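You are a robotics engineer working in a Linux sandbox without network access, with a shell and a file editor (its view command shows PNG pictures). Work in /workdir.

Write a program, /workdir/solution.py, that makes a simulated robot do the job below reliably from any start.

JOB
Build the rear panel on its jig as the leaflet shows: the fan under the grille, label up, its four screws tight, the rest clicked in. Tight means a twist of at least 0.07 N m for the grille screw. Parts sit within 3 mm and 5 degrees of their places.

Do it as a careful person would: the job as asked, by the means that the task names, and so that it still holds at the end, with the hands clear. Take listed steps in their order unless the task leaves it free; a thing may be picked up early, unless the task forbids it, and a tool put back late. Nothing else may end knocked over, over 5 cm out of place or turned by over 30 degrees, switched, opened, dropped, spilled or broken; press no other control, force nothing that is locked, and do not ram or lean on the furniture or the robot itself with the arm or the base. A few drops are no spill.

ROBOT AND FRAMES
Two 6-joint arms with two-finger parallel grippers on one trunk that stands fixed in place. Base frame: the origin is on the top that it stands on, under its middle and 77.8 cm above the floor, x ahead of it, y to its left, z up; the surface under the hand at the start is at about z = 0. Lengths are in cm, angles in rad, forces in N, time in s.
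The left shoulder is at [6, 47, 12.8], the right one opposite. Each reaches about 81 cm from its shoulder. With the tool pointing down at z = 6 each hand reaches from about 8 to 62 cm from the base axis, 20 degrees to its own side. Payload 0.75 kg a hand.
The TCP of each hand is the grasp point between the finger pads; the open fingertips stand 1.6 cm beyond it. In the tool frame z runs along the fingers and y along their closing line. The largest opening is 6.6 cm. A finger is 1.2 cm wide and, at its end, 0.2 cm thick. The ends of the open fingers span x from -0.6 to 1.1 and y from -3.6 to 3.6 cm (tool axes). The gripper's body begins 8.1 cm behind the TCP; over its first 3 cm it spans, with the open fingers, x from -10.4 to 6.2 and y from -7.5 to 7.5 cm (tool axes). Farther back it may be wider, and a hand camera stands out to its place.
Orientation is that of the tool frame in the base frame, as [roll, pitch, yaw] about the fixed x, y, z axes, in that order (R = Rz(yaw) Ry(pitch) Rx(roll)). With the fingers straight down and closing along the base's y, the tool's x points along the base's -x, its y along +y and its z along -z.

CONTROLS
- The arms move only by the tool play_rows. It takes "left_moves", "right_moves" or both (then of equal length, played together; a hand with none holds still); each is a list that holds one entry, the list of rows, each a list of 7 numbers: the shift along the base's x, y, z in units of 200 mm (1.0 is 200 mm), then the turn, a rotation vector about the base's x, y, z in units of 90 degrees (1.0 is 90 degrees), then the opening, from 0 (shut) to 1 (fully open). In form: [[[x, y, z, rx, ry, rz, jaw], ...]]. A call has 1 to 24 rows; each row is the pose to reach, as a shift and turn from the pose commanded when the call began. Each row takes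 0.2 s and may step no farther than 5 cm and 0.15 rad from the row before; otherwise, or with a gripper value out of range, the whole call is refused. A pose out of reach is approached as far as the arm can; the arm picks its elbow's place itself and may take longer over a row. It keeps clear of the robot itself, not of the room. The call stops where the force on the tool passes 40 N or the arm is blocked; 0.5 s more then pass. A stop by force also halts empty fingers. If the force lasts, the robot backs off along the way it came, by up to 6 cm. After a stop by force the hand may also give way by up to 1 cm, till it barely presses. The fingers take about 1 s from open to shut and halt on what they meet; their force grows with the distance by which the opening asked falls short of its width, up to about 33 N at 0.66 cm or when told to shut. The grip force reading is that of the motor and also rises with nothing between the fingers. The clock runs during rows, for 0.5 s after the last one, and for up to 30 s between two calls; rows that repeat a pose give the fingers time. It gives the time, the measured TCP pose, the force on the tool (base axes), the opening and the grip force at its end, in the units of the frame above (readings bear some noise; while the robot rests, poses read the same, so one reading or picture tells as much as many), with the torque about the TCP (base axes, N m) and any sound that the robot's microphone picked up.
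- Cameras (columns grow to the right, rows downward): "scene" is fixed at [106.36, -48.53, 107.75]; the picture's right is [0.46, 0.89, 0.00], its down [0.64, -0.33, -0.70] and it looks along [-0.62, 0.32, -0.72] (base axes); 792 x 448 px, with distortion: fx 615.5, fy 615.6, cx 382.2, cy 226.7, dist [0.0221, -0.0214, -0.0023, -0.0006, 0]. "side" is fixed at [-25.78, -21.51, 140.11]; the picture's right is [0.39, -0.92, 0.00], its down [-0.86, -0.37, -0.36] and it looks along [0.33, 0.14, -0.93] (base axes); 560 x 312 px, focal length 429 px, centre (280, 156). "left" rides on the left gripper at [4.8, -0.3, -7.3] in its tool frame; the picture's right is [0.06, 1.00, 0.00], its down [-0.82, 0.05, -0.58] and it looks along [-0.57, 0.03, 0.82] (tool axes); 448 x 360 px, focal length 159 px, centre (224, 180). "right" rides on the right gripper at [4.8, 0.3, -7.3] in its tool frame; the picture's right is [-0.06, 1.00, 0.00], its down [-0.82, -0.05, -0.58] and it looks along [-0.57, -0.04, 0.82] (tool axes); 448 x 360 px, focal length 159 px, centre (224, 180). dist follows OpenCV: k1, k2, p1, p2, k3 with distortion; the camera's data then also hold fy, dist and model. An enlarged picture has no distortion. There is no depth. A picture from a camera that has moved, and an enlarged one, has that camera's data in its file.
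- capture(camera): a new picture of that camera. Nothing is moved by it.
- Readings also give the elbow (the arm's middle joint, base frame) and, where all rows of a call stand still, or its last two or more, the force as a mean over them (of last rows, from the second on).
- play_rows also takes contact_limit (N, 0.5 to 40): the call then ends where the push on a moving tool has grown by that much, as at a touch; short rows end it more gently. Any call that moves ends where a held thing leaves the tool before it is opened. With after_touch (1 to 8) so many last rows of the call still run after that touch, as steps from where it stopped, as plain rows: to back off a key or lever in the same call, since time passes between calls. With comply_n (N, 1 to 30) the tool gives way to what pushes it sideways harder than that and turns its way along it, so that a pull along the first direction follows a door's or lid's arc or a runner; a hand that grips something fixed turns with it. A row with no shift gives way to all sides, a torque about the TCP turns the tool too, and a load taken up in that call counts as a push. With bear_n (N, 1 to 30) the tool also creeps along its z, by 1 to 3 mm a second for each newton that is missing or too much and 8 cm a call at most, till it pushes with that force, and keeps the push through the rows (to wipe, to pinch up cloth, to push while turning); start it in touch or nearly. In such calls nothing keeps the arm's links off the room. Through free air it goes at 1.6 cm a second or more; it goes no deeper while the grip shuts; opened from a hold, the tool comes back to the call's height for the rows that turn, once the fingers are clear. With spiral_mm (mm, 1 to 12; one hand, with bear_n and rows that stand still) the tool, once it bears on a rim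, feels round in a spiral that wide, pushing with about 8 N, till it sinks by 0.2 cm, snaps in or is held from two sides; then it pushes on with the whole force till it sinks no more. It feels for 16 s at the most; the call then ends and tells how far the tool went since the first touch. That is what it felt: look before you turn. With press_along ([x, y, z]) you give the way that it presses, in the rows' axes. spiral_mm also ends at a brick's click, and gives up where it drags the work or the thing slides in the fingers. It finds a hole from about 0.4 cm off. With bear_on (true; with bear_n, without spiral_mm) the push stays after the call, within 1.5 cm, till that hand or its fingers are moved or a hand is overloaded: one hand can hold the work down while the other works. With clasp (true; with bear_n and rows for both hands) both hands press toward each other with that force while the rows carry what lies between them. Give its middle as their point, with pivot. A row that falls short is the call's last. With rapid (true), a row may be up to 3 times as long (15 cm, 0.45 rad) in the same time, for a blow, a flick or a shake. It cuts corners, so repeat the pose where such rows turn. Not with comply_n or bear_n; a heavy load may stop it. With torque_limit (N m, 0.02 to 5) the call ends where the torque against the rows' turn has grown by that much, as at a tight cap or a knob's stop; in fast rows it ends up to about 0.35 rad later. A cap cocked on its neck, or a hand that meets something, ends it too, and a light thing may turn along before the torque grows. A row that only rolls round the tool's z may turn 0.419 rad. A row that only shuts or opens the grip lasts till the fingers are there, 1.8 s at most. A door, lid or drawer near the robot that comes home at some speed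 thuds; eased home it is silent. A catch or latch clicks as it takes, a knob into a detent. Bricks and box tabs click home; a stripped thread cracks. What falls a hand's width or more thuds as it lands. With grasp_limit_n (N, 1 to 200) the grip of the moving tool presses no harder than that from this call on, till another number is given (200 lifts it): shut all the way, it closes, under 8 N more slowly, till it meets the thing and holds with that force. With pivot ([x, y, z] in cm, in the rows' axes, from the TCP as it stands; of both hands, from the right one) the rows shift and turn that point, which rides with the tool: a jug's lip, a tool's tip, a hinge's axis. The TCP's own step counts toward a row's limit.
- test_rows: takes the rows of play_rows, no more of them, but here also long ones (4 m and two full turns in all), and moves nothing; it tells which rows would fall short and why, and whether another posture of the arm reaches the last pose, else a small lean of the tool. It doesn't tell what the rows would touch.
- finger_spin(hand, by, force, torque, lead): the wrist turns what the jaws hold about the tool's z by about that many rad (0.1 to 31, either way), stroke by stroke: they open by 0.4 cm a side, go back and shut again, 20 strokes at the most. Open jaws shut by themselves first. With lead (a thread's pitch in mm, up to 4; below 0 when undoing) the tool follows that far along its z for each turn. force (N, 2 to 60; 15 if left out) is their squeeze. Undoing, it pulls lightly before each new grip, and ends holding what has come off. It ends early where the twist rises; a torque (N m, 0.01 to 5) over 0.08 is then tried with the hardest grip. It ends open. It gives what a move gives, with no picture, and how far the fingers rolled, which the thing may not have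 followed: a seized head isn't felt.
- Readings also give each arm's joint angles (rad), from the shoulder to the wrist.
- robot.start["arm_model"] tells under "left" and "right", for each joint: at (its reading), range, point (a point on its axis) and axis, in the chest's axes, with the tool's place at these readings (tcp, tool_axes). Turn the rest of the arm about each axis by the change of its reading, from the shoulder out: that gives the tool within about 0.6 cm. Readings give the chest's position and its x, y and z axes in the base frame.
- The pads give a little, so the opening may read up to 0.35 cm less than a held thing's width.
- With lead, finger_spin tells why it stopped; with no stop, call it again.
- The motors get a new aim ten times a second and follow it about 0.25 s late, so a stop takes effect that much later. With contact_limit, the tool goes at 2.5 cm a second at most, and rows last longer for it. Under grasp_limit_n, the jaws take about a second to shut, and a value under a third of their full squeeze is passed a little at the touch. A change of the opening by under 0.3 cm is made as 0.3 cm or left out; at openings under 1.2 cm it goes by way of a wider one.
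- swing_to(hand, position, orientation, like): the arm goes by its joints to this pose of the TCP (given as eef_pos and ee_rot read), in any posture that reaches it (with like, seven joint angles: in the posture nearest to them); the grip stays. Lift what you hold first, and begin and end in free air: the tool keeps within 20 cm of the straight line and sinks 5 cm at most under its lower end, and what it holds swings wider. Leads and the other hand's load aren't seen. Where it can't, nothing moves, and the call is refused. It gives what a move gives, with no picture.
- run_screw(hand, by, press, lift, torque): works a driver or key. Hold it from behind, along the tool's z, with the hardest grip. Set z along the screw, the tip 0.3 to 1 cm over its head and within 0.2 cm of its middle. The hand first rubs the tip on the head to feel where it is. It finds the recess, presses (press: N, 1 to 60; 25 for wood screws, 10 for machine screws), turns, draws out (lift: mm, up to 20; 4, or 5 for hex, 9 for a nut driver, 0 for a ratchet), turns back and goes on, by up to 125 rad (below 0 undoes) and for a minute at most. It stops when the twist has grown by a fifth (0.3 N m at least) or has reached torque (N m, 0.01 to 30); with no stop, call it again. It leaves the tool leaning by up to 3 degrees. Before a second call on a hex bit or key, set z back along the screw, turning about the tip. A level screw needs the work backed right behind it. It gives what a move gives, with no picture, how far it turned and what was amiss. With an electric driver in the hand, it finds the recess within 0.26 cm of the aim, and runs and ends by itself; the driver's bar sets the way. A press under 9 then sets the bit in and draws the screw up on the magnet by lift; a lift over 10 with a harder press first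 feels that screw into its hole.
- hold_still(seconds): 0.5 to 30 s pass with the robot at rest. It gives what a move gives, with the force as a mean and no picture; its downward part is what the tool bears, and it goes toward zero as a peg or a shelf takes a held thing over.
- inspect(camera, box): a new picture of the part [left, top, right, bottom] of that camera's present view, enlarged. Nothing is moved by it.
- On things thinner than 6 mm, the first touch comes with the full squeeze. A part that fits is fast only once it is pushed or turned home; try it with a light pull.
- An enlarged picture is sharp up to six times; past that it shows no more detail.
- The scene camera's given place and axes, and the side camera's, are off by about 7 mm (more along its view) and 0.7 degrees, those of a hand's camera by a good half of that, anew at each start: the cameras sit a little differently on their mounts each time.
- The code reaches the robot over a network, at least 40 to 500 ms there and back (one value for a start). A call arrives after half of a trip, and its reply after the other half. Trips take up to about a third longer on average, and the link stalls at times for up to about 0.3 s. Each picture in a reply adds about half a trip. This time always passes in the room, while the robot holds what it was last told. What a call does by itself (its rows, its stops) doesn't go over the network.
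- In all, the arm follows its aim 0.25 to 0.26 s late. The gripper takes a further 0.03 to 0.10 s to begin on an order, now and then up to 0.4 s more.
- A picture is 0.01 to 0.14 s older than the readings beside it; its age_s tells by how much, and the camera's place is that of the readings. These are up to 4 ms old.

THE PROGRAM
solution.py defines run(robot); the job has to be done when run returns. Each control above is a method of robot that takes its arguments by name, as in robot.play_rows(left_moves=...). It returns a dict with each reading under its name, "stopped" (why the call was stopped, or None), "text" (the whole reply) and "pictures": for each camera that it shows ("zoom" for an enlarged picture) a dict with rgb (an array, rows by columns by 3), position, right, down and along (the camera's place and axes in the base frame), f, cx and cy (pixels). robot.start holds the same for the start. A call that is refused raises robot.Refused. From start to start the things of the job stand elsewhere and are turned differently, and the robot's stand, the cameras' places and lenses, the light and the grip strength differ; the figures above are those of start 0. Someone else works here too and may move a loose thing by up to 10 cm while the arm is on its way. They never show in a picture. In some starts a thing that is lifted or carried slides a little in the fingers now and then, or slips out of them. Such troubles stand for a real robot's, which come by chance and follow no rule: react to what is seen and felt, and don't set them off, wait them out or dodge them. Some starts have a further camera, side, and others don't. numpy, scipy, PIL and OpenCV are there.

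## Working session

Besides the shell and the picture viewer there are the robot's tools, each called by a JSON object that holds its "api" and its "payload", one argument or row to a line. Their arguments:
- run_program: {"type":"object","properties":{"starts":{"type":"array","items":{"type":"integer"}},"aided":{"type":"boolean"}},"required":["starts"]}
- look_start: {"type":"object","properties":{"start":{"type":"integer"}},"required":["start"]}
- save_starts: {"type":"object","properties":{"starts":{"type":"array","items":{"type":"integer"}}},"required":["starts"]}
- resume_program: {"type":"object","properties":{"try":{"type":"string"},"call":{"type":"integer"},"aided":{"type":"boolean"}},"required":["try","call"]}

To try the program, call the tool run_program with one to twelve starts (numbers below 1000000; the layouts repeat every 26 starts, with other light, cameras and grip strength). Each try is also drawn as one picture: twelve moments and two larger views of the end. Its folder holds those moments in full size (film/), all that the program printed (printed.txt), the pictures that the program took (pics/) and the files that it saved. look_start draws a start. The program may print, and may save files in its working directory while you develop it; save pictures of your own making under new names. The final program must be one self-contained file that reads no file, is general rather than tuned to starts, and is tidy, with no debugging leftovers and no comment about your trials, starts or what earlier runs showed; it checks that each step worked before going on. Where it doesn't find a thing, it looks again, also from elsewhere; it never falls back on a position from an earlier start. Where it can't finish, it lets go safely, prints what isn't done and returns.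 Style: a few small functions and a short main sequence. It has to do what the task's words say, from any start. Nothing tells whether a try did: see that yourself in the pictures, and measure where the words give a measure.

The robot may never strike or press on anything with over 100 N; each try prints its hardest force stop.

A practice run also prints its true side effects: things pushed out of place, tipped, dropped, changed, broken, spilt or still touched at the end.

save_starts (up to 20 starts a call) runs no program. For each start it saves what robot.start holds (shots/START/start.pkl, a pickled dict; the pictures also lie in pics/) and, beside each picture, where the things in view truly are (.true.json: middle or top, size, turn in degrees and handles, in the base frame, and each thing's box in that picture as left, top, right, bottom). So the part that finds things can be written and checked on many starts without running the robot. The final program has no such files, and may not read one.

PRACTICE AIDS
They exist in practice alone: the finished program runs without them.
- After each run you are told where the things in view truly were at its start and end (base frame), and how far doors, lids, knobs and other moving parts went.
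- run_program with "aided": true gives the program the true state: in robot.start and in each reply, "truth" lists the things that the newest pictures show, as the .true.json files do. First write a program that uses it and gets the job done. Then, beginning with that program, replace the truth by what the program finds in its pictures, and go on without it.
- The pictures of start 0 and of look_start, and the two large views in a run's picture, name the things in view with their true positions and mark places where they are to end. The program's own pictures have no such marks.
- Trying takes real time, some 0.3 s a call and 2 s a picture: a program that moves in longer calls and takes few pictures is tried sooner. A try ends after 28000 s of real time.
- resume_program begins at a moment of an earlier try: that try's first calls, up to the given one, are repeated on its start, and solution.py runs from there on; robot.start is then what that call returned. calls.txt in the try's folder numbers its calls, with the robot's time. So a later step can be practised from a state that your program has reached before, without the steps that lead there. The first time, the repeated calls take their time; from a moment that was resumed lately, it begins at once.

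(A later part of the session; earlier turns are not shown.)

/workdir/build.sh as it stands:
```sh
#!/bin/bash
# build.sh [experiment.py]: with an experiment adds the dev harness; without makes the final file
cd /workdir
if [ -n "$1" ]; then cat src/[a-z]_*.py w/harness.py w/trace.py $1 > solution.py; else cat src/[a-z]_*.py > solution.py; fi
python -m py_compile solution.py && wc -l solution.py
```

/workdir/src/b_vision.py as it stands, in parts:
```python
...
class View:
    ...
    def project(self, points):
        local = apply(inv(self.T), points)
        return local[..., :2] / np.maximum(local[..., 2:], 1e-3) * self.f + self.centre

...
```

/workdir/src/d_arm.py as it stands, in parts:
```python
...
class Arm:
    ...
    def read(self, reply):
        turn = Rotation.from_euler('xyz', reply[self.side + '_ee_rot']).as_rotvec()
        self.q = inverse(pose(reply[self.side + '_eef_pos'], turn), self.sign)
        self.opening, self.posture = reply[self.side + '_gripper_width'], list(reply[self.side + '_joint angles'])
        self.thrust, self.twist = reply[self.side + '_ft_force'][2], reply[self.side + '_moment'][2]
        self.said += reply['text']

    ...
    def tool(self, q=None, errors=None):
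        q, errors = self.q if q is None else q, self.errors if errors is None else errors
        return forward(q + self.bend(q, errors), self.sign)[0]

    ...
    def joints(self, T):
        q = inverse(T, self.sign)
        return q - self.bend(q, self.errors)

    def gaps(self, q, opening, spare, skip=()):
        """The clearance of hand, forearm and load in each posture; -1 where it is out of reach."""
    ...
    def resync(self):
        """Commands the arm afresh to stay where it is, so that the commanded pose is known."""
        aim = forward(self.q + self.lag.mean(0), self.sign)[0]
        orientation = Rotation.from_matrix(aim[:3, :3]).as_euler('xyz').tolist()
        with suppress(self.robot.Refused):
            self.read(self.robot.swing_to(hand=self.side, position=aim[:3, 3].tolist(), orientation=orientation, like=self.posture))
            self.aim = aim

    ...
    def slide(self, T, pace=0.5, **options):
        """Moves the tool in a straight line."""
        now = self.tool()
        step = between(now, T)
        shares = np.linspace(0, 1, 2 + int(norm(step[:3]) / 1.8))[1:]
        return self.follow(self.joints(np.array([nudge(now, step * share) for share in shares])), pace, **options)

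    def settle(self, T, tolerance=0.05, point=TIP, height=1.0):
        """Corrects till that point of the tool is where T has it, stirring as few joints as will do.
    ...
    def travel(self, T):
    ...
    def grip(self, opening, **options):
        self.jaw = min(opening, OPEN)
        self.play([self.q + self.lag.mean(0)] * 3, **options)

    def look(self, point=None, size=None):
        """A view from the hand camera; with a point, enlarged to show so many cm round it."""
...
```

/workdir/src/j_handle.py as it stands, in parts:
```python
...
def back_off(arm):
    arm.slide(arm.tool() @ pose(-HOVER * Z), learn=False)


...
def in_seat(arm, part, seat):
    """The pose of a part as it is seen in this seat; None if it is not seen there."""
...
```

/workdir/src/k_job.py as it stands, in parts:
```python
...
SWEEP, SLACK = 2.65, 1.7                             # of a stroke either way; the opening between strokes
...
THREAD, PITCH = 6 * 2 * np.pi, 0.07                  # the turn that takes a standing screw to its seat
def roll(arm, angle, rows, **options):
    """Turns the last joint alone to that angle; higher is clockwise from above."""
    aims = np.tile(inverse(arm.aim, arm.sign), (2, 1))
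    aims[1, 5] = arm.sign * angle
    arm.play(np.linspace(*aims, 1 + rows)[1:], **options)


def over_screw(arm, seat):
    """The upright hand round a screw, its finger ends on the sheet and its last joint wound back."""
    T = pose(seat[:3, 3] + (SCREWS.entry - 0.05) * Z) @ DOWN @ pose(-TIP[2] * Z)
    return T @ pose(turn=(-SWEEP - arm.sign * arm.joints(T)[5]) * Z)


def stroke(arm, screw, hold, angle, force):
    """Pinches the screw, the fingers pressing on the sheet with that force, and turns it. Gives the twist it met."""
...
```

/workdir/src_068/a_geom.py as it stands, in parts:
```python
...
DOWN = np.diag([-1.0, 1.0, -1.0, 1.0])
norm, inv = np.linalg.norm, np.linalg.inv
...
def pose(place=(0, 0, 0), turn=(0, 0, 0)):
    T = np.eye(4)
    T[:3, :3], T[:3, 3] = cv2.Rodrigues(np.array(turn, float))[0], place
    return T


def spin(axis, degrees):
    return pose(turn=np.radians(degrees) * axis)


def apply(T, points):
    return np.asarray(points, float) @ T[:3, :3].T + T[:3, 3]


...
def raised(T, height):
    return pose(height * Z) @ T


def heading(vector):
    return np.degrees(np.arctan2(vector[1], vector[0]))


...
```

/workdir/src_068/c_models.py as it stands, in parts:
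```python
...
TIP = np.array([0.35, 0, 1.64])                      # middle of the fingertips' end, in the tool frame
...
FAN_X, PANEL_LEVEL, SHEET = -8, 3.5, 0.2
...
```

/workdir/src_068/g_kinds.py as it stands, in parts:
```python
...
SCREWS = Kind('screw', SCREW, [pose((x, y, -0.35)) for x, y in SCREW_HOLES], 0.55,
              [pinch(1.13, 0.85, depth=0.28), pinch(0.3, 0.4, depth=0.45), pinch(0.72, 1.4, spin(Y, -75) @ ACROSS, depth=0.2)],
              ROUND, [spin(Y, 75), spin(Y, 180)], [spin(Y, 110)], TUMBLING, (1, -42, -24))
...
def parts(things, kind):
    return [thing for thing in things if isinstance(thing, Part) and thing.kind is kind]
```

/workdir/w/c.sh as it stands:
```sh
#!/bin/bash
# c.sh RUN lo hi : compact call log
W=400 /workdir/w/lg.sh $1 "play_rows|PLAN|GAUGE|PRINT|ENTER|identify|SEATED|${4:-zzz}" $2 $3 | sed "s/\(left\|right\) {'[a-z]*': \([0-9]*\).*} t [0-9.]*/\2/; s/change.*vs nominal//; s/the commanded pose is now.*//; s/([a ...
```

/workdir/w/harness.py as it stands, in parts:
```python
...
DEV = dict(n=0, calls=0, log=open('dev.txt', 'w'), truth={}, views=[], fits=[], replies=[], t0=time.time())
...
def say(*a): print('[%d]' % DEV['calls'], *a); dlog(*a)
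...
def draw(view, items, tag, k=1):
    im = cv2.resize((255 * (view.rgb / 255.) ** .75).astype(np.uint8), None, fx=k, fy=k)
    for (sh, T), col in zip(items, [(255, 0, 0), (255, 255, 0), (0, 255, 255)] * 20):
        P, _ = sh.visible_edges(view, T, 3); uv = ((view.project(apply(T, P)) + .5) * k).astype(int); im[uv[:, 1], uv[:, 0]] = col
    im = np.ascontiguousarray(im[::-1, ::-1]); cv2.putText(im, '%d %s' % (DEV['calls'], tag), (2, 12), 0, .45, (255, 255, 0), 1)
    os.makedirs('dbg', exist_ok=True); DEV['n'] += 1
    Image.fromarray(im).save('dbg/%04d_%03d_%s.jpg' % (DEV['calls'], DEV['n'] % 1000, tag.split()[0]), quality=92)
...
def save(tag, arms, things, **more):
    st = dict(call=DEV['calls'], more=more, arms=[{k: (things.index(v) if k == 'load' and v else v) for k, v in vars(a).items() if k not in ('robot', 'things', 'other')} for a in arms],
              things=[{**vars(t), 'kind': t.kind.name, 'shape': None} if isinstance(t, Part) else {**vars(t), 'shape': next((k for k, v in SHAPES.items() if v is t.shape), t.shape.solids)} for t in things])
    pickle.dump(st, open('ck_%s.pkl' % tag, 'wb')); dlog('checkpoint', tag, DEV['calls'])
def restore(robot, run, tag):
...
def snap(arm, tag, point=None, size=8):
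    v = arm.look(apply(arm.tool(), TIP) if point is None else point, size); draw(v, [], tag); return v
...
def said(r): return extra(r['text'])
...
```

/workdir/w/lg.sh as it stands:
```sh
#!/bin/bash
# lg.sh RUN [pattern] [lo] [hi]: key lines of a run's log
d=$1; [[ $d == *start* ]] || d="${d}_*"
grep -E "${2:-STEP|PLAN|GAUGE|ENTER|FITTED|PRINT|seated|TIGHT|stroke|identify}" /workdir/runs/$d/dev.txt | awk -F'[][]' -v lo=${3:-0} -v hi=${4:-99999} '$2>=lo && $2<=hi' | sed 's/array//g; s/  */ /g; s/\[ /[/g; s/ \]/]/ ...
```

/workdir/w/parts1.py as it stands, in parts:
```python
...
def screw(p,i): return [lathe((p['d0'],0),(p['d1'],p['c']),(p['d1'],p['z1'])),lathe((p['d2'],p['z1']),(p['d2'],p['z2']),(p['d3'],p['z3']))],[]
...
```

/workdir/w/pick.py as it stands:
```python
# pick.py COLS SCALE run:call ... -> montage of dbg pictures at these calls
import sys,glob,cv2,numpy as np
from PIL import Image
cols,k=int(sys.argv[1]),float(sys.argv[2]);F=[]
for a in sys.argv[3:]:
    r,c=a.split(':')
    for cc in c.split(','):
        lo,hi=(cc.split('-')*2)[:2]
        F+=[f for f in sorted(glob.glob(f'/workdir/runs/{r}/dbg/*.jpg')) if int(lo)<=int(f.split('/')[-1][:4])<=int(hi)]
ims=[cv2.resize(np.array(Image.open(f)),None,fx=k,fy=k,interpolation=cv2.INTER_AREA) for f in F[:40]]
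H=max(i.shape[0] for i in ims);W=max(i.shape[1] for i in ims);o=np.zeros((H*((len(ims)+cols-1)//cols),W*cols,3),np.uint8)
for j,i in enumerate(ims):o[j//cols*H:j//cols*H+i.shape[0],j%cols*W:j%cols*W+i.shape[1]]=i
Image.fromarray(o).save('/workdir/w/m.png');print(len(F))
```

```bash
cd /workdir; cat exp/torque.py; cat src/i_plan.py; cat src/h_find.py
```

```text
def seen_yaw(arm, seat):
    arm.robot.inspect(camera=arm.side, box=[150, 60, 300, 180]); r = DEV['last']
    ts = [t for t in DEV['truth'] if t['name'] == 'grille screw' and norm(np.array(t['centre'][:2]) - seat[:2, 3]) < 1.5]
    return ts[0]['yaw'] if ts else np.nan, r.get(arm.side + '_moment', [0, 0, np.nan])[2]
def probe(arm, screw, seat, tag):
    m = [arm.twist]; y, a = seen_yaw(arm, seat); m.append(a)
    for _ in range(2): m.append(arm.robot.hold_still(seconds=0.6)[arm.side + '_moment'][2])
    lag = inverse(arm.aim, arm.sign)[5] - arm.q[5]
    dlog('TQ', tag, 'j6 %.3f' % (arm.sign * arm.q[5]), 'lag %.4f' % (arm.sign * lag), 'yaw', y, 'M', *m, 'Fz', arm.thrust, 'w', arm.opening)
def slow(arm, screw, seat, hold, force, steps, size, tag):
    roll(arm, -SWEEP, 1 + int((arm.sign * arm.q[5] + SWEEP) / 0.39))
    arm.alight(hold, TIP * Z, 0.08, 0); arm.jaw = 0; arm.press(arm.q, TIP, force)
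    probe(arm, screw, seat, '%s %d 0' % (tag, force))
    for i in range(steps):
        roll(arm, (i + 1) * size - SWEEP, 3 + int(size * 8)); probe(arm, screw, seat, '%s %d %d' % (tag, force, i + 1))
    screw.turned += steps * size
    arm.relax(); arm.grip(SLACK); dlog('TQ open', seen_yaw(arm, seat))
def tighten(arms, doubt, screw, seat):
    arm = max(arms, key=lambda arm: arm.gaps(arm.joints(over_screw(arm, seat))[None], SLACK, 0, arm.things)[0])
    arm.jaw = SLACK
    arm.travel(raised(over_screw(arm, seat), 2))
    seen = in_seat(arm, screw, raised(seat, -PITCH * min(screw.turned, THREAD) / 2 / np.pi))
    hold = over_screw(arm, seat if seen is None else pose((*seen[:2, 3], seat[2, 3])))
    arm.settle(raised(hold, 0.8), point=TIP * Z); dlog('TQ start', seen_yaw(arm, seat))
    while screw.turned < THREAD - 1.5:
        stroke(arm, screw, hold @ pose(-0.1 * X), min(2 * SWEEP, THREAD - 1 - screw.turned), 3)
    DEV['k'] = DEV.get('k', -1) + 1; mid = hold @ pose(-TIP[0] * X)
    slow(arm, screw, seat, mid, (3, 26, 3, 12)[DEV['k'] % 4], 12, 0.25, 'ramp')
    for force in (3, 3, 12, 3, 26, 3, 26, 3): slow(arm, screw, seat, mid, force, 1, 1.0, 'cycle')
    back_off(arm); in_seat(arm, screw, raised(seat, -PITCH * THREAD / 2 / np.pi)); screw.tight = True
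def experiment(robot): _run(robot)


# ---------------------------------------------------------------- planning the moves

HOVER, MOVE_COST = 3.0, 6


def bottom(T, points):
    """The height of the lowest of these points in each pose."""
    return (T[..., 2, :3] @ points.T).min(-1) + T[..., 2, 3]


def gape(width):
    return min(width + 1.1, OPEN)


def hold_costs(arm, part, places, grips, widths=None, need=0, itself=False):
    """For each place and grip: how awkward that hold is, and which twin of the place suits it best.

    Only where the grips' widths are given does the hand need so much room from other things, or the part itself too.
    """
    holds = part.kind.twins[:, None] @ grips
    up = np.einsum('pi,tgij->ptgj', places[:, 2, :3], holds[..., :3, :3])
    live = np.nonzero((up[..., 2] < -0.45) & (abs(up[..., 1]) < 0.3))
    tools = places[live[0]] @ holds[live[1:]]
    q = arm.joints(tools)
    over = bottom(tools, finger_section(0, 0)) - bottom(places, part.shape.points)[live[0]]
    cost = 1.7 * np.arccos(np.minimum(-tools[:, 2, 2], 1)) + 0.1 * abs(q[:, 5]) + 5 * np.maximum(0.1 - over, 0)
    cost += 4 * np.maximum(abs(q[:, 2] - 1.7) - 0.7, 0) + 4 * np.maximum(0.8 - q[:, 4], 0)
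    cost[(over < -0.21) | ~((q > JOINT_LOW + (0, 0, 0.05, 0, 0.2, 0)) & (q < JOINT_HIGH - 0.05)).all(1)] = np.inf
    tools[:, 2, 3] += np.maximum(0.4 - over, 0.25)
    for width in [] if widths is None else set(widths):
        for poses in (tools, raised(tools, HOVER), tools @ pose(-HOVER * Z)):
            check = np.flatnonzero(np.isfinite(cost) & (widths[live[2]] == width))
            room = arm.gaps(arm.joints(poses[check]), gape(width), 0.4, [] if itself else [part])
            cost[check] += np.where(room < need, np.inf, 15 * np.maximum(0.4 - room, 0))
    costs = np.full(up.shape[:3], np.inf)
    costs[live] = cost
    return costs.min(1), costs.argmin(1)


def stages(part, things):
    """Poses to set the part down in, at a dozen spots spread over the bench that have room for it."""
    spots = np.array([(x, y, 0.0) for x in range(10, 47, 2) for y in range(-30, 31, 2)])
    room = np.min([t.shape.distance(apply(inv(t.T), spots + 0.4 * Z)) for t in things if t is not part], 0) - part.shape.radius
    merit, chosen = np.where(room > 2, 4 * np.minimum(room, 5) - abs(spots[:, 1]), -np.inf), []
    while len(chosen) < 12 and np.isfinite(merit.max()):
        chosen.append(spots[merit.argmax()])
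        merit[norm(spots - chosen[-1], axis=1) < 7.5] = -np.inf
    return np.array([pose(spot) @ spin(Z, yaw) @ rest for spot in chosen for yaw in range(0, 360, 30)
                     for rest in part.kind.rests + part.kind.drops]).reshape(-1, 4, 4)


def cheapest(costs, direct):
    """The places and holds by which a part gets from place 0 to place 1, given each hold's cost at each place."""
    value = np.where(np.arange(len(costs)) == 1, 0, np.inf)
    for _ in range(4):
        onward = (costs + value[:, None]).min(0)
        value[2:] = MOVE_COST + (costs[2:] + onward).min(1)
    way, holds = [0], []
    while way[-1] != 1:
        totals = costs[way[-1]] + costs + value[:, None]
        totals[1] += 0 if direct or len(way) > 1 else np.inf
        if not np.isfinite(totals.min()):
            return None, None
        place, hold = np.unravel_index(totals.argmin(), totals.shape)
        way, holds = way + [place], holds + [hold]
    return way, holds


def plan(arms, part, goal, direct, doubt):
    """The next move toward the goal: straight there, or to a spot from which that is easier.

    Gives the arm, its grip, the part's pose at both ends and whether that is the goal, or None if there is
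    no way. With doubt, after a failure, it may choose otherwise than before.
    """
    kind = part.kind
    places = np.array([part.T, goal, *stages(part, arms[0].things)])
    costs, twins = np.concatenate([hold_costs(arm, part, places, kind.grips) for arm in arms], 2)
    extra = CHANCE.uniform(0, 2 * doubt, costs.shape)
    extra[1] += np.tile(kind.fitting, 2)
    extra[2:] += (places[2:, 2, 2:3] < -0.1) * 3
    checked = set()
    while True:
        way, holds = cheapest(costs + extra, direct)
        if not way:
            return None
        if checked >= set(way):
            arm, grip = divmod(holds[0], len(kind.grips))
            ends = [places[place] @ kind.twins[int(twins[place, holds[0]])] for place in way[:2]]
            return arms[arm], grip, *ends, way[1] == 1
        for place in set(way) - checked:
            costs[place], twins[place] = np.concatenate([hold_costs(
                arm, part, places[[place]], kind.grips, kind.widths, 0.04 if place == 1 else 0.22) for arm in arms], 2)[:, 0]
        checked |= set(way)


def makeshift(arms, part):
    """For a hemmed-in part: the arm, grip and width of a skewed hold for which there is room."""
    kind = part.kind
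    usual = CHANCE.integers(len(kind.grips), size=100000 // len(kind.twins))
    skews, skewed = CHANCE.uniform(-1, 1, (len(usual), 4)), np.tile(np.eye(4), (len(usual), 1, 1))
    skewed[:, :3, :3], skewed[:, 0, 3] = Rotation.from_rotvec(skews[:, :3] * (0.15, 0.1, 0.8)).as_matrix(), 0.25 * skews[:, 3]
    grips, widths = kind.grips[usual] @ pose(TIP) @ skewed @ pose(-TIP), kind.widths[usual] + CHANCE.choice((-0.3, 0, 0.5), len(usual))
    costs, twins = np.stack([hold_costs(arm, part, part.T[None], grips, widths, 0, True) for arm in arms], 1)[:, :, 0]
    if not np.isfinite(costs).any():
        raise Trouble('the %s cannot be reached' % kind.name)
    arm, best = divmod((costs + norm(skews, axis=1)).argmin(), len(grips))
    part.T = part.T @ kind.twins[int(twins[arm, best])]
    return arms[arm], grips[best], widths[best]


# ---------------------------------------------------------------- finding the parts

ON_BENCH = (0.2, 0.2, 0.08, 0.01, 0.01, 0.07)        # how far a guess at a lying part may be off
CELL = 0.25
SURVEY = [(x, y) for y in (52, 32, 12, -8, -28, -44) for x in (4, 22, 40, 56)[::1 if y in (52, 12, -28) else -1]
          if np.hypot(x - 6, abs(y) - 47) > 12 and (x < 50 or y > 20)]


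def cells(*ranges):
    return np.stack(np.meshgrid(*(np.arange(low, high, CELL) for low, high in ranges), 0, indexing='ij'), -1)[:, :, 0]


BENCH = cells((-4, 74), (-56, 66))


def ground(things, points):
    """The height of what a part at these points lies on: the bench or the jig's plate."""
    jig = next(thing for thing in things if thing.shape is JIG)
    return 1.0 * (abs(apply(inv(jig.T), points)[..., :2]) < (18.1, 6.3)).all(-1)


def open_pixels(view, things, margin):
    """Where neither the fingers nor known things are in the picture."""
    covers = [(shape.solids, T) for shape, T in view.blockers[:1]] + [(thing.cover, thing.T) for thing in things]
    return 1 - cv2.dilate(np.max([view.silhouette(*cover) for cover in covers], 0), np.ones((margin, margin)))


def chart(views, things):
    """For each cell of the bench: how surely something unknown lies there, and whether it was seen."""
    points = BENCH + (0.4 + ground(things, BENCH))[..., None] * Z
    found, seen = np.zeros((2,) + BENCH.shape[:2])
    for view in views:
        u, v = np.moveaxis(view.project(points).astype(np.float32), -1, 0)
        free, far = open_pixels(view, things, 5), norm(points - view.T[:3, 3], axis=2)
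        weight = (far < 2 * view.T[2, 3]) / far ** 4
        found += weight * cv2.remap(free & view.foreign(), u, v, cv2.INTER_NEAREST)
        seen += weight * cv2.remap(free, u, v, cv2.INTER_NEAREST)
    return found / (seen + 1e-8), seen > 0


def footprint(views, things, length, width, turn=16):
    """The pose of the rectangle, lying roughly along y, whose outline shows best on the bench."""
    found, seen = chart(views, things)
    filled, matches = (np.where(found > 0.85, 1, -1) * seen).astype(np.float32), []
    for yaw in range(-90 - turn, turn - 89, 2):
        outside = (abs(apply(spin(Z, -yaw), cells(*[(-24, 24.1)] * 2))[..., :2]) - (length / 2, width / 2)).max(-1)
        outline = -np.sign(outside) * (abs(outside) < 0.8)
        match = cv2.filter2D(filled, -1, outline / abs(outline).sum(), borderType=cv2.BORDER_CONSTANT)
        matches.append((match.max(), pose(BENCH.reshape(-1, 3)[match.argmax()]) @ spin(Z, yaw)))
    match, T = max(matches, key=lambda pair: pair[0])
    return T if match > 0.25 else None


def blobs(views, things):
    """The middle and size of each unknown thing on the bench, the plainest first."""
    found = cv2.GaussianBlur(chart(views, things)[0], (0, 0), 1)
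    count, labels = cv2.connectedComponents((found > 0.3).astype(np.uint8))
    seen = [(BENCH[labels == i], found[labels == i].max()) for i in range(1, count)]
    seen.sort(key=lambda blob: (-np.digitize(blob[1], (0.45, 0.62)), heading(blob[0].mean(0)) * -1))
    sizes = [norm(np.ptp(points, axis=0)) for points, _ in seen]
    return [(points.mean(0), size) for (points, _), size in zip(seen, sizes) if 0.3 < size < 22][:30]


def patches(view, free):
    """The filled outlines of the unknown things that lie wholly in the picture."""
    mask = cv2.morphologyEx(free & view.foreign(), cv2.MORPH_CLOSE, np.ones((5, 5)))
    mask = cv2.morphologyEx(mask, cv2.MORPH_OPEN, np.ones((3, 3)))
    for outline in cv2.findContours(mask, cv2.RETR_EXTERNAL, cv2.CHAIN_APPROX_SIMPLE)[0]:
        if cv2.contourArea(outline) > 900 and outline.min() > 0 and (outline < np.array(mask.shape[::-1]) - 1).all():
            yield cv2.drawContours(np.zeros_like(mask), [outline], -1, 1, -1) & free


def centre(mask):
    moments = cv2.moments(mask, True)
    return np.array([moments['m10'], moments['m01']]) / max(moments['m00'], 1)


def outline_of(view, kind, T):
    """A part's silhouette. The rim of a lying screw mirrors the bench, so that is left out."""
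    slim = 0.82 if kind is SCREWS and T[2, 2] > -0.9 else 1
    return view.silhouette([solid * (slim, slim, 1) for solid in kind.shape.solids], T)


def overlap(view, patch, free, kind, T):
    """How well the part's silhouette covers the patch, once it is shifted on its level onto it."""
    height = apply(T, kind.shape.middle)[2]
    for _ in range(3):
        drawn = outline_of(view, kind, T) & free
        shift = np.diff(view.on_level([centre(drawn), centre(patch)], height), axis=0)[0]
        T = pose(shift * drawn.any()) @ T
    return cv2.countNonZero(drawn & patch) / max(cv2.countNonZero(drawn | patch), 1), T


def refine(view, patch, free, kind, T):
    """A better pose, and how sure it is: for a screw by its outline, for the others by their edges too."""
    if kind is SCREWS:
        tries = [overlap(view, patch, free, kind, nudge(T, np.r_[[0] * 5, turn])) for turn in np.linspace(-0.1, 0.1, 7)]
        return *max(tries, key=lambda pair: pair[0]), kind
    fit = seek(view, kind.shape, T, ON_BENCH)
    return (overlap(view, patch, free, kind, fit.T)[0] + fit.share) / 2, fit.T, kind


def identify(view, patch, free, kinds, things):
    """How sure, at what pose and of which kind the part is that explains a patch best."""
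    height = ground(things, view.on_level(centre(patch), 1.4))
    spot, guesses, tried = pose((*view.on_level(centre(patch), height + 0.8)[:2], height)), [], []
    for kind in kinds:
        for rest in kind.rests:
            drawn = outline_of(view, kind, spot @ rest)
            if max(0.4 * patch.sum(), 0.6 * drawn.sum()) < (drawn & free).sum() < 2.5 * patch.sum():
                guesses += [(*overlap(view, patch, free, kind, spot @ spin(Z, yaw) @ rest), kind) for yaw in range(0, 360, 10)]
    guesses.sort(key=lambda guess: -guess[0])
    for cover, T, kind in guesses:
        alike = [norm(between(T @ twin, other)[3:]) < 0.6 for k, other in tried if k is kind for twin in kind.twins]
        if cover > max(guesses[0][0] - 0.15, 0.5) and len(tried) < 10 and not any(alike):
            tried.append((kind, T))
    return max([(0, None, None)] + [refine(view, patch, free, kind, T) for kind, T in tried], key=lambda result: result[0])


def facing(view, kind, T):
    """Of the turns that leave a part's outline as it is, the one that its print shows."""
    if kind.print is None:
        return T
    points, tone, step = kind.print
    return max((T @ spin(Z, turn) for turn in range(0, 360, step)),
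               key=lambda turned: tone * view.colours(view.project(apply(turned, points))[None]).mean())


def look_at(arms, point, distance, slant, size=None):
    """A view of a point from about that slant, by the arm that is handier; None if neither gets there."""
    ways = np.array(list(product(range(0, 360, 30), (0, 15, 30, 45))))
    poses = [sight(point, *way, distance) for way in ways]
    costs = abs(ways[:, 1] - slant) / 10 + CHANCE.uniform(0, slant / 15, len(ways))
    for arm in sorted(arms, key=lambda arm: arm.sign * point[1] + 8 * arm.parked):
        view = view_from(arm, poses, None if size is None else point, size, costs)
        if view:
            return view
    return None


def tour(arms, spots, distance, slant):
    return list(filter(None, (look_at(arms, np.r_[spot[:2], 0], distance, slant) for spot in spots)))


def missing(things, kinds=KINDS):
    return [kind for kind in kinds if len(parts(things, kind)) < len(kind.seats)]


def find_panel(arms, things, guess, slant):
    view = guess is not None and look_at(arms, guess[:3, 3], 28, slant)
    if view:
        view.blockers += [(thing.shape, thing.T) for thing in things if thing.cover]
        fits = [seek(view, PANEL, guess @ spin(Z, flip), (0.5, 0.5, 0.05, 0.005, 0.005, 0.03)) for flip in (0, 180)]
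        best = max(fits, key=lambda fit: fit.share)
        if best.share > 0.55:
            things.append(Part(PANELS, best.T))


def examine(arms, things, point, size, slant):
    """Takes a close look at a spot, and notes the parts that it knows there."""
    view = look_at(arms, point + (0.5 + ground(things, point)) * Z, max(size + 8, 18), slant, size + 3.5)
    free = view and open_pixels(view, things, 9)
    for patch in patches(view, free) if view else []:
        sure, T, kind = identify(view, patch, free, [kind for kind in KINDS if kind is not PANELS], things)
        if sure > (0.65 if kind is SCREWS else 0.73) and kind in missing(things):
            if not (at_home(things, PANELS) and ground(things, T[:3, 3])):
                things.append(Part(kind, facing(view, kind, T)))


def find_parts(arms, things, views, slant, kinds=KINDS):
    if missing(things, [PANELS]):
        find_panel(arms, things, footprint(views, things, 33, 10, 44), slant)
    for point, size in blobs(views, things):
        known = any(thing.shape.distance(apply(inv(thing.T), point + 0.5 * Z)) < 0.3 for thing in things if isinstance(thing, Part))
        if missing(things, kinds) and not known:
            examine(arms, things, point, size, slant)


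def search(arms, things, near, kinds=KINDS):
    """Looks for the missing parts: near a point, then farther round it, then from elsewhere."""
    for reach, distance, slant in ((0, 28, 0), (24, 24, 15), (100, 30, 0), (100, 22, 30)):
        if missing(things, kinds):
            spots = [near] + [spot for spot in SURVEY if norm(spot - near[:2]) < reach]
            find_parts(arms, things, tour(arms, spots, distance, slant), slant, kinds)


def survey(arms, things, jig, unknown):
    """Finds the leaflet, the drivers' stand, the screw rest and all the parts."""
    views = tour(arms, SURVEY, 32, 0)
    charted = [*things, Thing(JIG, jig.T)]
    for shape, length, width, zone in ((LEAFLET, 42.5, 19, unknown[0]), (PANEL, 33, 10, None),
                                       (DRIVER_STAND, 20, 8, unknown[1]), (SCREW_REST, 11, 3, None)):
        T = footprint(views, charted, length, width)
        if T is not None:
            charted.append(Thing(shape, T))
            things[:] = [thing for thing in things if thing is not zone] + charted[-1:] * (shape is not PANEL)
    find_parts(arms, things, views, 0)
    search(arms, things, jig.T[:3, 3])
    things.remove(unknown[2])
```

```bash
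cd /workdir; cat > exp/driver.py <<'E'
OFF = np.array([.42, -.03, 0])
def seen_yaw(arm, seat):
    arm.robot.inspect(camera=arm.side, box=[150, 60, 300, 180])
    ts = [t for t in DEV['truth'] if t['name'] == 'grille screw' and norm(np.array(t['centre'][:2]) - seat[:2, 3]) < 1.5]
    return (ts[0]['yaw'], ts[0]['centre'][2]) if ts else (np.nan, np.nan)
def seen_driver(arm):
    arm.robot.inspect(camera=arm.side, box=[150, 60, 300, 180])
    return next(t for t in DEV['truth'] if t['name'] == 'cross screwdriver')
def experiment(robot):
    arms, things, jig = restore(robot, '069_start24', 't1'); mounted = raised(jig.T, PANEL_LEVEL); y0 = []
    for k in range(4):
        seat = mounted @ SCREWS.seats[k]; screw = min(parts(things, SCREWS), key=lambda p: norm(p.T[:3, 3] - seat[:3, 3]))
        arm = max(arms, key=lambda arm: arm.gaps(arm.joints(over_screw(arm, seat))[None], SLACK, 0, arm.things)[0])
        arm.jaw = SLACK; arm.travel(raised(over_screw(arm, seat), 2))
        seen = in_seat(arm, screw, seat); hold = over_screw(arm, pose((*seen[:2, 3], seat[2, 3])))
        arm.settle(raised(hold, 0.8), point=TIP * Z); y0.append(seen_yaw(arm, seat)[0])
        while screw.turned < THREAD - 2.5: stroke(arm, screw, hold @ pose(-0.1 * X), min(2 * SWEEP, THREAD - 2 - screw.turned), 3)
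        back_off(arm); say('screw', k, seat[:3, 3], 'y0', y0[-1], 'now', seen_yaw(arm, seat), 'turned', screw.turned)
    arm = arms[1]
    hold = pose(np.array([29.5, -33.6, 17.3]) + OFF) @ spin(Z, -90) @ DOWN
    say('q', arm.joints(hold), 'x', hold[:3, 0])
    arm.jaw = 5; arm.travel(raised(hold, 14)); arm.settle(raised(hold, 5), 0.1); snap(arm, 'over', size=20); arm.slide(hold); arm.settle(hold, 0.1); snap(arm, 'round', size=12)
    arm.grip(0); say('w', arm.opening); arm.slide(raised(hold, 10)); say(seen_driver(arm), arm.tool()[:3, 3]); snap(arm, 'held', size=20)
    seat = mounted @ SCREWS.seats[0]
    T = pose(seat[:3, 3] * (1, 1, 0) + 26 * Z) @ spin(Z, -90) @ DOWN
    arm.slide(T); arm.settle(T, 0.05)
    for a in (-1.57, 0, 1.57):
        roll(arm, a, 14); t = seen_driver(arm); say(a, t['centre'], t['tilt'], t['foot_top_z'], 'local', apply(inv(arm.tool()), t['centre'] + OFF))
    snap(arm, 'tip', apply(arm.tool(), 16 * Z), 8)
    save('drv', arms, things, y0=y0); say('saved')
E
./build.sh exp/driver.py
```

```text
1805 solution.py
```

{"api": "resume_program", "payload": {
  "try": "069_start24",
  "call": 450,
  "aided": true
}}

```text
start 24: the program ran to its end; ended at 1356 s after 279 calls; force stops 0; side effects: rp tools pz is still touched; picture: runs/071_start24/film.png
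truly, at the start (base frame, cm): exhaust fan middle [7.6, -16.0, 1.3], turned -73.0 degrees; rear panel middle [35.9, -5.0, 0.8], turned -85.0 degrees; grille screw middle [18.6, -8.5, 1.4], turned -87.0 degrees; grille screw middle [20.0, -2.9, 1.4], turned -177.0 degrees; grille screw middle [18.9, -12.6, 1.4], turned 16.0 degrees; grille screw middle [1.5, -31.6, 0.4], turned -144.0 degrees; power inlet middle [14.5, 16.6, 1.3], turned -177.0 degrees; snap-in rocker middle [1.9, 31.7, 0.8], turned -62.0 degrees; port blank middle [45.2, 20.6, 0.9], turned 124.0 degrees; grommet middle [21.5, -39.7, 0.7], turned -54.0 degrees; grommet middle [-2.0, -26.9, 0.7], turned -57.0 degrees; slot blank middle [35.4, 42.7, 0.9], turned -77.0 degrees; slot blank middle [19.1, 25.4, 0.9], turned -155.0 degrees; slot blank middle [17.9, 39.5, 0.9], turned 165.0 degrees; slot blank middle [35.2, 28.0, 0.9], turned 83.0 degrees; cross screwdriver middle [29.5, -33.6, 10.1], turned -90.0 degrees
truly, at the end (base frame, cm): exhaust fan middle [20.8, 1.0, 2.3], turned -90.0 degrees; rear panel middle [20.8, -7.0, 4.3], turned -90.0 degrees; grille screw middle [23.3, 3.5, 3.4], turned -25.0 degrees; grille screw middle [18.3, 3.5, 3.4], turned -173.0 degrees; power inlet middle [14.5, 16.6, 1.3], turned -177.0 degrees; snap-in rocker middle [1.9, 31.7, 0.8], turned -62.0 degrees; port blank middle [45.2, 20.6, 0.9], turned 124.0 degrees; grommet middle [21.5, -39.7, 0.7], turned -54.0 degrees; grommet middle [-2.0, -26.9, 0.7], turned -57.0 degrees; slot blank middle [35.4, 42.7, 0.9], turned -77.0 degrees; slot blank middle [19.1, 25.4, 0.9], turned -155.0 degrees; slot blank middle [17.9, 39.5, 0.9], turned 165.0 degrees; slot blank middle [35.2, 28.0, 0.9], turned 83.0 degrees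; cross screwdriver middle [17.9, 2.1, 16.8], turned -91.0 degrees; exhaust fan rotor middle [20.8, 1.0, 2.2], turned to -2.9 degrees (shut 0.0, open 360.0); rear panel leaflet middle [57.0, -11.4, 13.3], turned -93.0 degrees
truly, parts that move: exhaust fan rotor turns from 0 (shut) to 360 (open) degrees: 0 at the start, -2.9 to 0 on the way, -2.9 at the end
[525] screw 0 [18.76  3.49  3.15] y0 68.0 now (-172.0, 3.4) turned 35.69809473063736
[583] screw 1 [23.7  -1.57  3.15] y0 152.0 now (-82.0, 3.4) turned 35.68805470749259
[644] screw 2 [23.76  3.43  3.15] y0 -142.0 now (-26.0, 3.4) turned 35.693677293648015
[701] screw 3 [18.7  -1.51  3.15] y0 -65.0 now (51.0, 3.4) turned 35.69255498105244
[701] q [ 0.55 -0.25  2.03 -0.06  1.36  2.18] x [-0.  1.  0.]
[714] w 2.67
[716] {'name': 'cross screwdriver', 'centre': [29.9, -33.6, 19.9], 'size': [3.2, 2.8, 19.0], 'yaw': -91.0, 'tilt': 2, 'foot_top_z': [10.4, 29.5]} [ 29.84 -33.57  27.06]
[729] Traceback (most recent call last):
  File "solution.py", line 1668, in run
    try: experiment(Spy(robot))
         ~~~~~~~~~~^^^^^^^^^^^^
  File "solution.py", line 1801, in experiment
    arm.slide(T); arm.settle(T, 0.05)
                  ~~~~~~~~~~^^^^^^^^^
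  File "solution.py", line 564, in settle
    raise Trouble('the %s hand does not get to its place' % self.side)
<run_path>.Trouble: the right hand does not get to its place

[729] real 712 s, 729 calls
```

```bash
cd /workdir; w/c.sh 071_start24 712 730; ls runs/071_start24/dbg | tail -4; python w/pick.py 3 1 071_start24:705-720
```

```text
[712] 3 [30.4,-33.66,17.2] F [-0.3,-1.7,-1.9] w 4.99 0.0 
[714] 3 [30.27,-33.53,17.23] F [-2.7,0.7,3.9] w 2.67 28.2 
[715] 8 [30.32,-33.56,27.04] F [-5.2,-4.4,-6.7] w 2.67 27.6 
[718] 24 [17.93,3.12,24.59] F [0.2,1.4,1.2] w 2.65 28.1 
[719] 1 [17.91,3.2,24.46] F [0.7,-1.6,-1.4] w 2.65 28.2 
[720] 3 [17.86,3.34,23.86] F [2.0,1.4,-0.6] w 2.65 27.5 
[721] 4 [17.83,3.03,24.22] F [2.6,10.9,1.8] w 2.65 28.2 
[722] 4 [17.75,3.27,24.28] F [-0.7,-0.7,-3.8] w 2.65 28.1 
[723] 3 [17.81,3.13,24.04] F [0.7,4.4,-2.2] w 2.65 27.6 
[724] 4 [17.83,3.13,23.95] F [-0.3,-2.0,-3.7] w 2.65 27.5 
[725] 4 [17.79,2.9,24.32] F [-1.0,-1.0,-2.7] w 2.65 27.8 
[726] 3 [17.82,3.14,24.01] F [1.2,0.2,-3.9] w 2.65 28.0 
[727] 4 [17.85,3.15,23.55] F [0.5,6.4,-0.5] w 2.65 27.9 
[728] 4 [17.73,2.94,24.35] F [1.0,5.6,0.5] w 2.65 27.8 
[729] 3 [17.82,3.05,23.58] F [0.4,6.0,2.6] w 2.65 28.2 
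[729] PRINT Traceback (most recent call last):
[729] PRINT real 712 s,729 calls
0647_004_screw.jpg
0710_005_over.jpg
0713_006_round.jpg
0717_007_held.jpg
3
```

View /workdir/w/m.png

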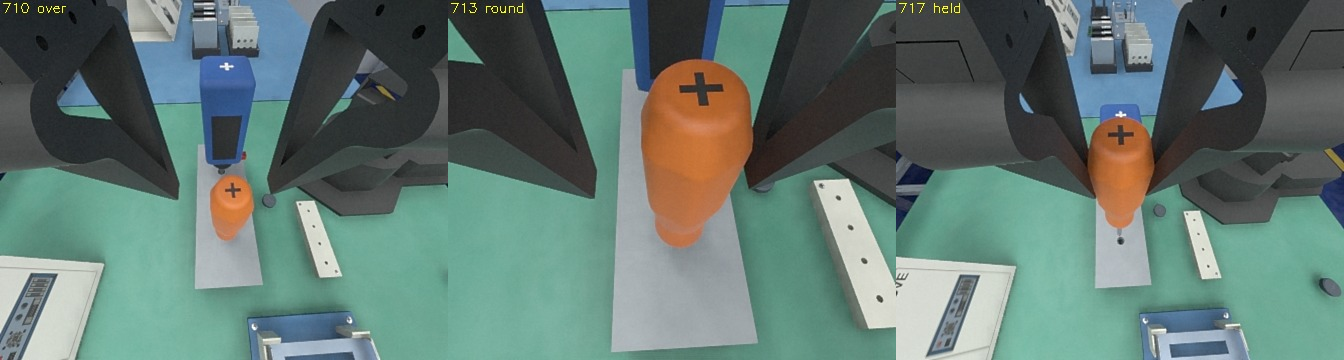

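```bash
cd /workdir; cat > exp/driver.py <<'E'
OFF = np.array([.42, -.03, 0]); Y0 = [68, 152, -142, -65]
def seen_yaw(arm, seat):
    for cam, box in ((arm.side, [150, 60, 300, 180]), ('scene', [300, 150, 500, 263])):
        arm.robot.inspect(camera=cam, box=box)
        ts = [t for t in DEV['truth'] if t['name'] == 'grille screw' and norm(np.array(t['centre'][:2]) - seat[:2, 3]) < 1.5]
        if ts: return ts[0]['yaw']
    return np.nan
def seen_driver(arm):
    arm.robot.inspect(camera=arm.side, box=[150, 60, 300, 180])
    return next(t for t in DEV['truth'] if t['name'] == 'cross screwdriver')
def experiment(robot):
    arms, things, jig = restore(robot, '069_start24', 't1'); mounted = raised(jig.T, PANEL_LEVEL); DEV['calls'] = 715
    for a in arms: a.read(robot.start); a.parked = True
    arm = arms[1]; arm.jaw = 0; arm.resync()
    seat = mounted @ SCREWS.seats[3]
    T = pose(seat[:3, 3] * (1, 1, 0) + 23 * Z) @ spin(Z, -90) @ DOWN
    arm.slide(raised(T, 4) @ pose(-10 * X)); arm.slide(T); arm.settle(T, 0.05); say('q', arm.q)
    for a in (1.57, 0, -1.57):
        roll(arm, a, 16); t = seen_driver(arm); say(a, t['centre'], t['tilt'], t['foot_top_z'], 'local', apply(inv(arm.tool()), t['centre'] + OFF), arm.tool()[:3, 3])
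        v = arm.look(apply(arm.tool(), 17 * Z), 5); 
        for p, c in ((apply(arm.tool(), 16.7 * Z), (255, 0, 0)), (seat[:3, 3] + 1.0 * Z, (0, 0, 255))): cv2.circle(v.rgb, tuple(v.project(p).astype(int).tolist()), 3, c, -1)
        draw(v, [], 'tip')
    save('drv', arms, things); say('saved', seen_yaw(arm, seat))
E
./build.sh exp/driver.py
```

```text
1798 solution.py
```

{"api": "resume_program", "payload": {
  "try": "071_start24",
  "call": 715,
  "aided": true
}}

```text
start 24: the program ran to its end; ended at 1360 s after 16 calls; force stops 0; side effects: rp tools pz is still touched; picture: runs/072_start24/film.png
truly, at the start (base frame, cm): exhaust fan middle [7.6, -16.0, 1.3], turned -73.0 degrees; rear panel middle [35.9, -5.0, 0.8], turned -85.0 degrees; grille screw middle [18.6, -8.5, 1.4], turned -87.0 degrees; grille screw middle [20.0, -2.9, 1.4], turned -177.0 degrees; grille screw middle [18.9, -12.6, 1.4], turned 16.0 degrees; grille screw middle [1.5, -31.6, 0.4], turned -144.0 degrees; power inlet middle [14.5, 16.6, 1.3], turned -177.0 degrees; snap-in rocker middle [1.9, 31.7, 0.8], turned -62.0 degrees; port blank middle [45.2, 20.6, 0.9], turned 124.0 degrees; grommet middle [21.5, -39.7, 0.7], turned -54.0 degrees; grommet middle [-2.0, -26.9, 0.7], turned -57.0 degrees; slot blank middle [35.4, 42.7, 0.9], turned -77.0 degrees; slot blank middle [19.1, 25.4, 0.9], turned -155.0 degrees; slot blank middle [17.9, 39.5, 0.9], turned 165.0 degrees; slot blank middle [35.2, 28.0, 0.9], turned 83.0 degrees; cross screwdriver middle [29.5, -33.6, 10.1], turned -90.0 degrees
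truly, at the end (base frame, cm): exhaust fan middle [20.8, 1.0, 2.3], turned -90.0 degrees; rear panel middle [20.8, -7.0, 4.3], turned -90.0 degrees; grille screw middle [23.3, 3.5, 3.4], turned -25.0 degrees; grille screw middle [23.3, -1.5, 3.4], turned -82.0 degrees; grille screw middle [18.3, 3.5, 3.4], turned -173.0 degrees; grille screw middle [18.3, -1.5, 3.4], turned 51.0 degrees; power inlet middle [14.5, 16.6, 1.3], turned -177.0 degrees; snap-in rocker middle [1.9, 31.7, 0.8], turned -62.0 degrees; port blank middle [45.2, 20.6, 0.9], turned 124.0 degrees; grommet middle [21.5, -39.7, 0.7], turned -54.0 degrees; grommet middle [-2.0, -26.9, 0.7], turned -57.0 degrees; slot blank middle [35.4, 42.7, 0.9], turned -77.0 degrees; slot blank middle [19.1, 25.4, 0.9], turned -155.0 degrees; slot blank middle [17.9, 39.5, 0.9], turned 165.0 degrees; slot blank middle [35.2, 28.0, 0.9], turned 83.0 degrees; cross screwdriver middle [18.1, -1.4, 15.9], turned 168.0 degrees
truly, parts that move: exhaust fan rotor turns from 0 (shut) to 360 (open) degrees: -0.1 at the start, -2.9 to -0.1 on the way, -2.9 at the end; way bar (green end pushed in: it drives in; red: o slides from -5 (shut) to 5 (open) mm: 5 at the start, 5 to 5 on the way, 5 at the end
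[721] q [ 1.33  0.44  0.96 -0.06  1.75  2.97]
[723] 1.57 [18.5, -1.7, 16.0] 2 [6.4, 25.5] local [-0.26 -0.15  7.07] [18.72 -1.5  23.07]
[726] 0 [18.4, -1.3, 16.0] 1 [6.4, 25.5] local [-0.15 -0.14  7.05] [18.7  -1.45 23.05]
[729] -1.57 [18.1, -1.4, 15.9] 2 [6.4, 25.5] local [-0.17 -0.06  7.12] [18.72 -1.5  23.02]
[731] saved 51.0
[731] real 402 s, 731 calls
```

```bash
cd /workdir; python w/pick.py 3 1 072_start24:715-731
```

```text
3
```

View /workdir/w/m.png

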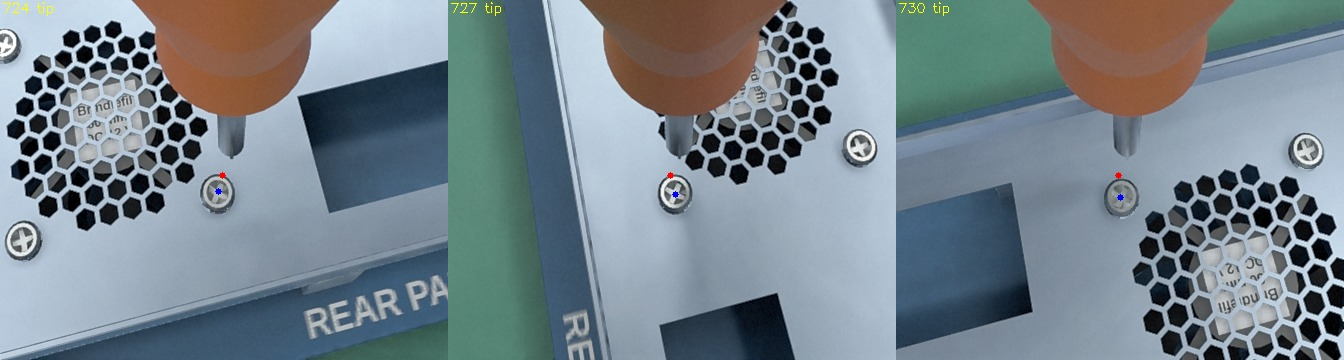

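```bash
cd /workdir; python - <<'E'
s=open('exp/driver.py').read()
s=s[:s.index('def experiment')]+'''
D = pose((-.39, -.2, 16.6), (0.009, -0.021, 0))
def over(arm, seat, h, yaw=-90): return pose(seat[:3, 3] * (1, 1, 0) + (4.15 + h) * Z) @ spin(Z, yaw) @ DOWN @ inv(D)
def beyond(arm, seat, k): return (Y0[k] - seen_yaw(arm, seat) + 125) % 360 - 125
def experiment(robot):
    arms, things, jig = restore(robot, '072_start24', 'drv'); mounted = raised(jig.T, PANEL_LEVEL); arm = arms[1]
    roll(arm, 0, 8); k = 3
    seat = mounted @ SCREWS.seats[k]; yaw = heading(arm.tool()[:3, 0]) - 180
    for torque in (.05, .07, .1, .15, .2, .3, .45):
        T = over(arm, seat, .6, yaw); arm.slide(raised(arm.tool(), 1)); arm.slide(raised(T, 1)); arm.settle(T, .05, D[:3, 3]); snap(arm, 'aim', seat[:3, 3] + Z, 4)
        r = robot.run_screw(hand='right', by=5, press=12, lift=4, torque=torque); arm.read(r); arm.resync()
        say(torque, 'beyond', beyond(arm, seat, k), 'M', r['right_moment'], 'F', r['right_ft_force'], said(r)[:330])
        if 'crack' in r['text']: break
    arm.slide(raised(arm.tool(), 2)); save('drv2', arms, things)
'''
open('exp/driver.py','w').write(s)
E
./build.sh exp/driver.py; grep -n "def heading" -A3 src/a_geom.py; grep -n "^DOWN\|DOWN =" src/*.py; tail -3 runs/072_start24/calls.txt
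```

```text
1799 solution.py
64:def heading(vector):
65-    return np.degrees(np.arctan2(vector[1], vector[0]))
66-
67-
src/a_geom.py:18:DOWN = np.diag([-1.0, 1.0, -1.0, 1.0])
729 1359.0 s inspect
730 1359.3 s inspect
731 1359.6 s inspect
```

{"api": "resume_program", "payload": {
  "try": "072_start24",
  "call": 731,
  "aided": true
}}

```text
start 24: the program ran to its end; ended at 1603 s after 86 calls; force stops 0; side effects: rp tools pz is still touched; picture: runs/073_start24/film.png
truly, at the start (base frame, cm): exhaust fan middle [7.6, -16.0, 1.3], turned -73.0 degrees; rear panel middle [35.9, -5.0, 0.8], turned -85.0 degrees; grille screw middle [18.6, -8.5, 1.4], turned -87.0 degrees; grille screw middle [20.0, -2.9, 1.4], turned -177.0 degrees; grille screw middle [18.9, -12.6, 1.4], turned 16.0 degrees; grille screw middle [1.5, -31.6, 0.4], turned -144.0 degrees; power inlet middle [14.5, 16.6, 1.3], turned -177.0 degrees; snap-in rocker middle [1.9, 31.7, 0.8], turned -62.0 degrees; port blank middle [45.2, 20.6, 0.9], turned 124.0 degrees; grommet middle [21.5, -39.7, 0.7], turned -54.0 degrees; grommet middle [-2.0, -26.9, 0.7], turned -57.0 degrees; slot blank middle [35.4, 42.7, 0.9], turned -77.0 degrees; slot blank middle [19.1, 25.4, 0.9], turned -155.0 degrees; slot blank middle [17.9, 39.5, 0.9], turned 165.0 degrees; slot blank middle [35.2, 28.0, 0.9], turned 83.0 degrees; cross screwdriver middle [29.5, -33.6, 10.1], turned -90.0 degrees
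truly, at the end (base frame, cm): exhaust fan middle [20.8, 1.0, 2.3], turned -90.0 degrees; rear panel middle [20.8, -7.0, 4.3], turned -90.0 degrees; grille screw middle [23.3, 3.5, 3.4], turned -25.0 degrees; grille screw middle [23.3, -1.5, 3.4], turned -82.0 degrees; grille screw middle [18.3, 3.5, 3.4], turned -172.0 degrees; grille screw middle [18.3, -1.5, 3.4], turned 51.0 degrees; power inlet middle [14.5, 16.6, 1.3], turned -177.0 degrees; snap-in rocker middle [1.9, 31.7, 0.8], turned -62.0 degrees; port blank middle [45.2, 20.6, 0.9], turned 124.0 degrees; grommet middle [21.5, -39.7, 0.7], turned -54.0 degrees; grommet middle [-2.0, -26.9, 0.7], turned -57.0 degrees; slot blank middle [35.4, 42.7, 0.9], turned -77.0 degrees; slot blank middle [19.1, 25.4, 0.9], turned -155.0 degrees; slot blank middle [17.9, 39.5, 0.9], turned 165.0 degrees; slot blank middle [35.2, 28.0, 0.9], turned 83.0 degrees; cross screwdriver middle [18.9, -2.5, 15.6], turned 47.0 degrees
truly, parts that move: exhaust fan rotor turns from 0 (shut) to 360 (open) degrees: -2.9 at the start, -3.1 to -2.9 on the way, -2.9 at the end
[740] 0.05 beyond -117.0 M [0.11, 0.02, 0.13] F [1.1, -2.7, -4.8] turned: 0.052 | stopped: the bit has slid off the head
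[750] 0.07 beyond -117.0 M [0.13, -0.06, 0.01] F [-0.7, -4.5, -4.1] turned: 0.0 | stopped: the bit has slid off the head
[759] 0.1 beyond -116.0 M [0.18, -0.03, -0.01] F [-1.1, -3.2, -5.4] turned: 0.0 | stopped: the bit has slid off the head
[772] 0.15 beyond -116.0 M [0.14, -0.03, -0.01] F [0.1, -4.1, -5.2] turned: 0.0 | stopped: the bit has slid off the head
[787] 0.2 beyond -116.0 M [0.17, -0.04, -0.06] F [-1.3, -4.5, -6.2] turned: 0.0 | stopped: the bit has slid off the head
[797] 0.3 beyond -116.0 M [-0.1, 0.03, -0.15] F [-2.5, 9.8, 6.4] turned: 0.977 | stopped: the bit has left its recess
[815] 0.45 beyond -116.0 M [0.16, -0.04, 0.1] F [-0.2, -3.7, -5.4] turned: 0.576 | stopped: the bit has slid off the head
[816] real 186 s, 816 calls
```

```bash
cd /workdir; python w/pick.py 4 0.7 073_start24:731-816; w/c.sh 073_start24 731 742
```

```text
7
[731] 8 [18.35,-1.02,22.78] F [1.0,3.8,0.6] w 2.65 27.6 
[732] 3 [18.27,-0.98,23.61] F [-4.3,-13.0,-8.5] w 2.65 27.4 
[733] 3 [18.03,-1.06,22.1] F [1.1,2.6,4.2] w 2.65 28.3 
[734] 3 [18.3,-1.11,21.01] F [2.4,14.6,4.5] w 2.65 28.0 
[735] 3 [18.19,-1.11,21.11] F [-2.2,-5.7,-5.0] w 2.65 28.3 
[736] 3 [18.29,-1.07,21.14] F [-0.8,-5.4,-4.5] w 2.65 27.6 
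[741] 3 [16.42,-3.17,18.79] F [0.4,2.8,-3.7] w 2.65 28.4 
[742] 20 [18.46,-1.01,22.05] F [-1.2,-3.1,-1.2] w 2.65 28.0 
```

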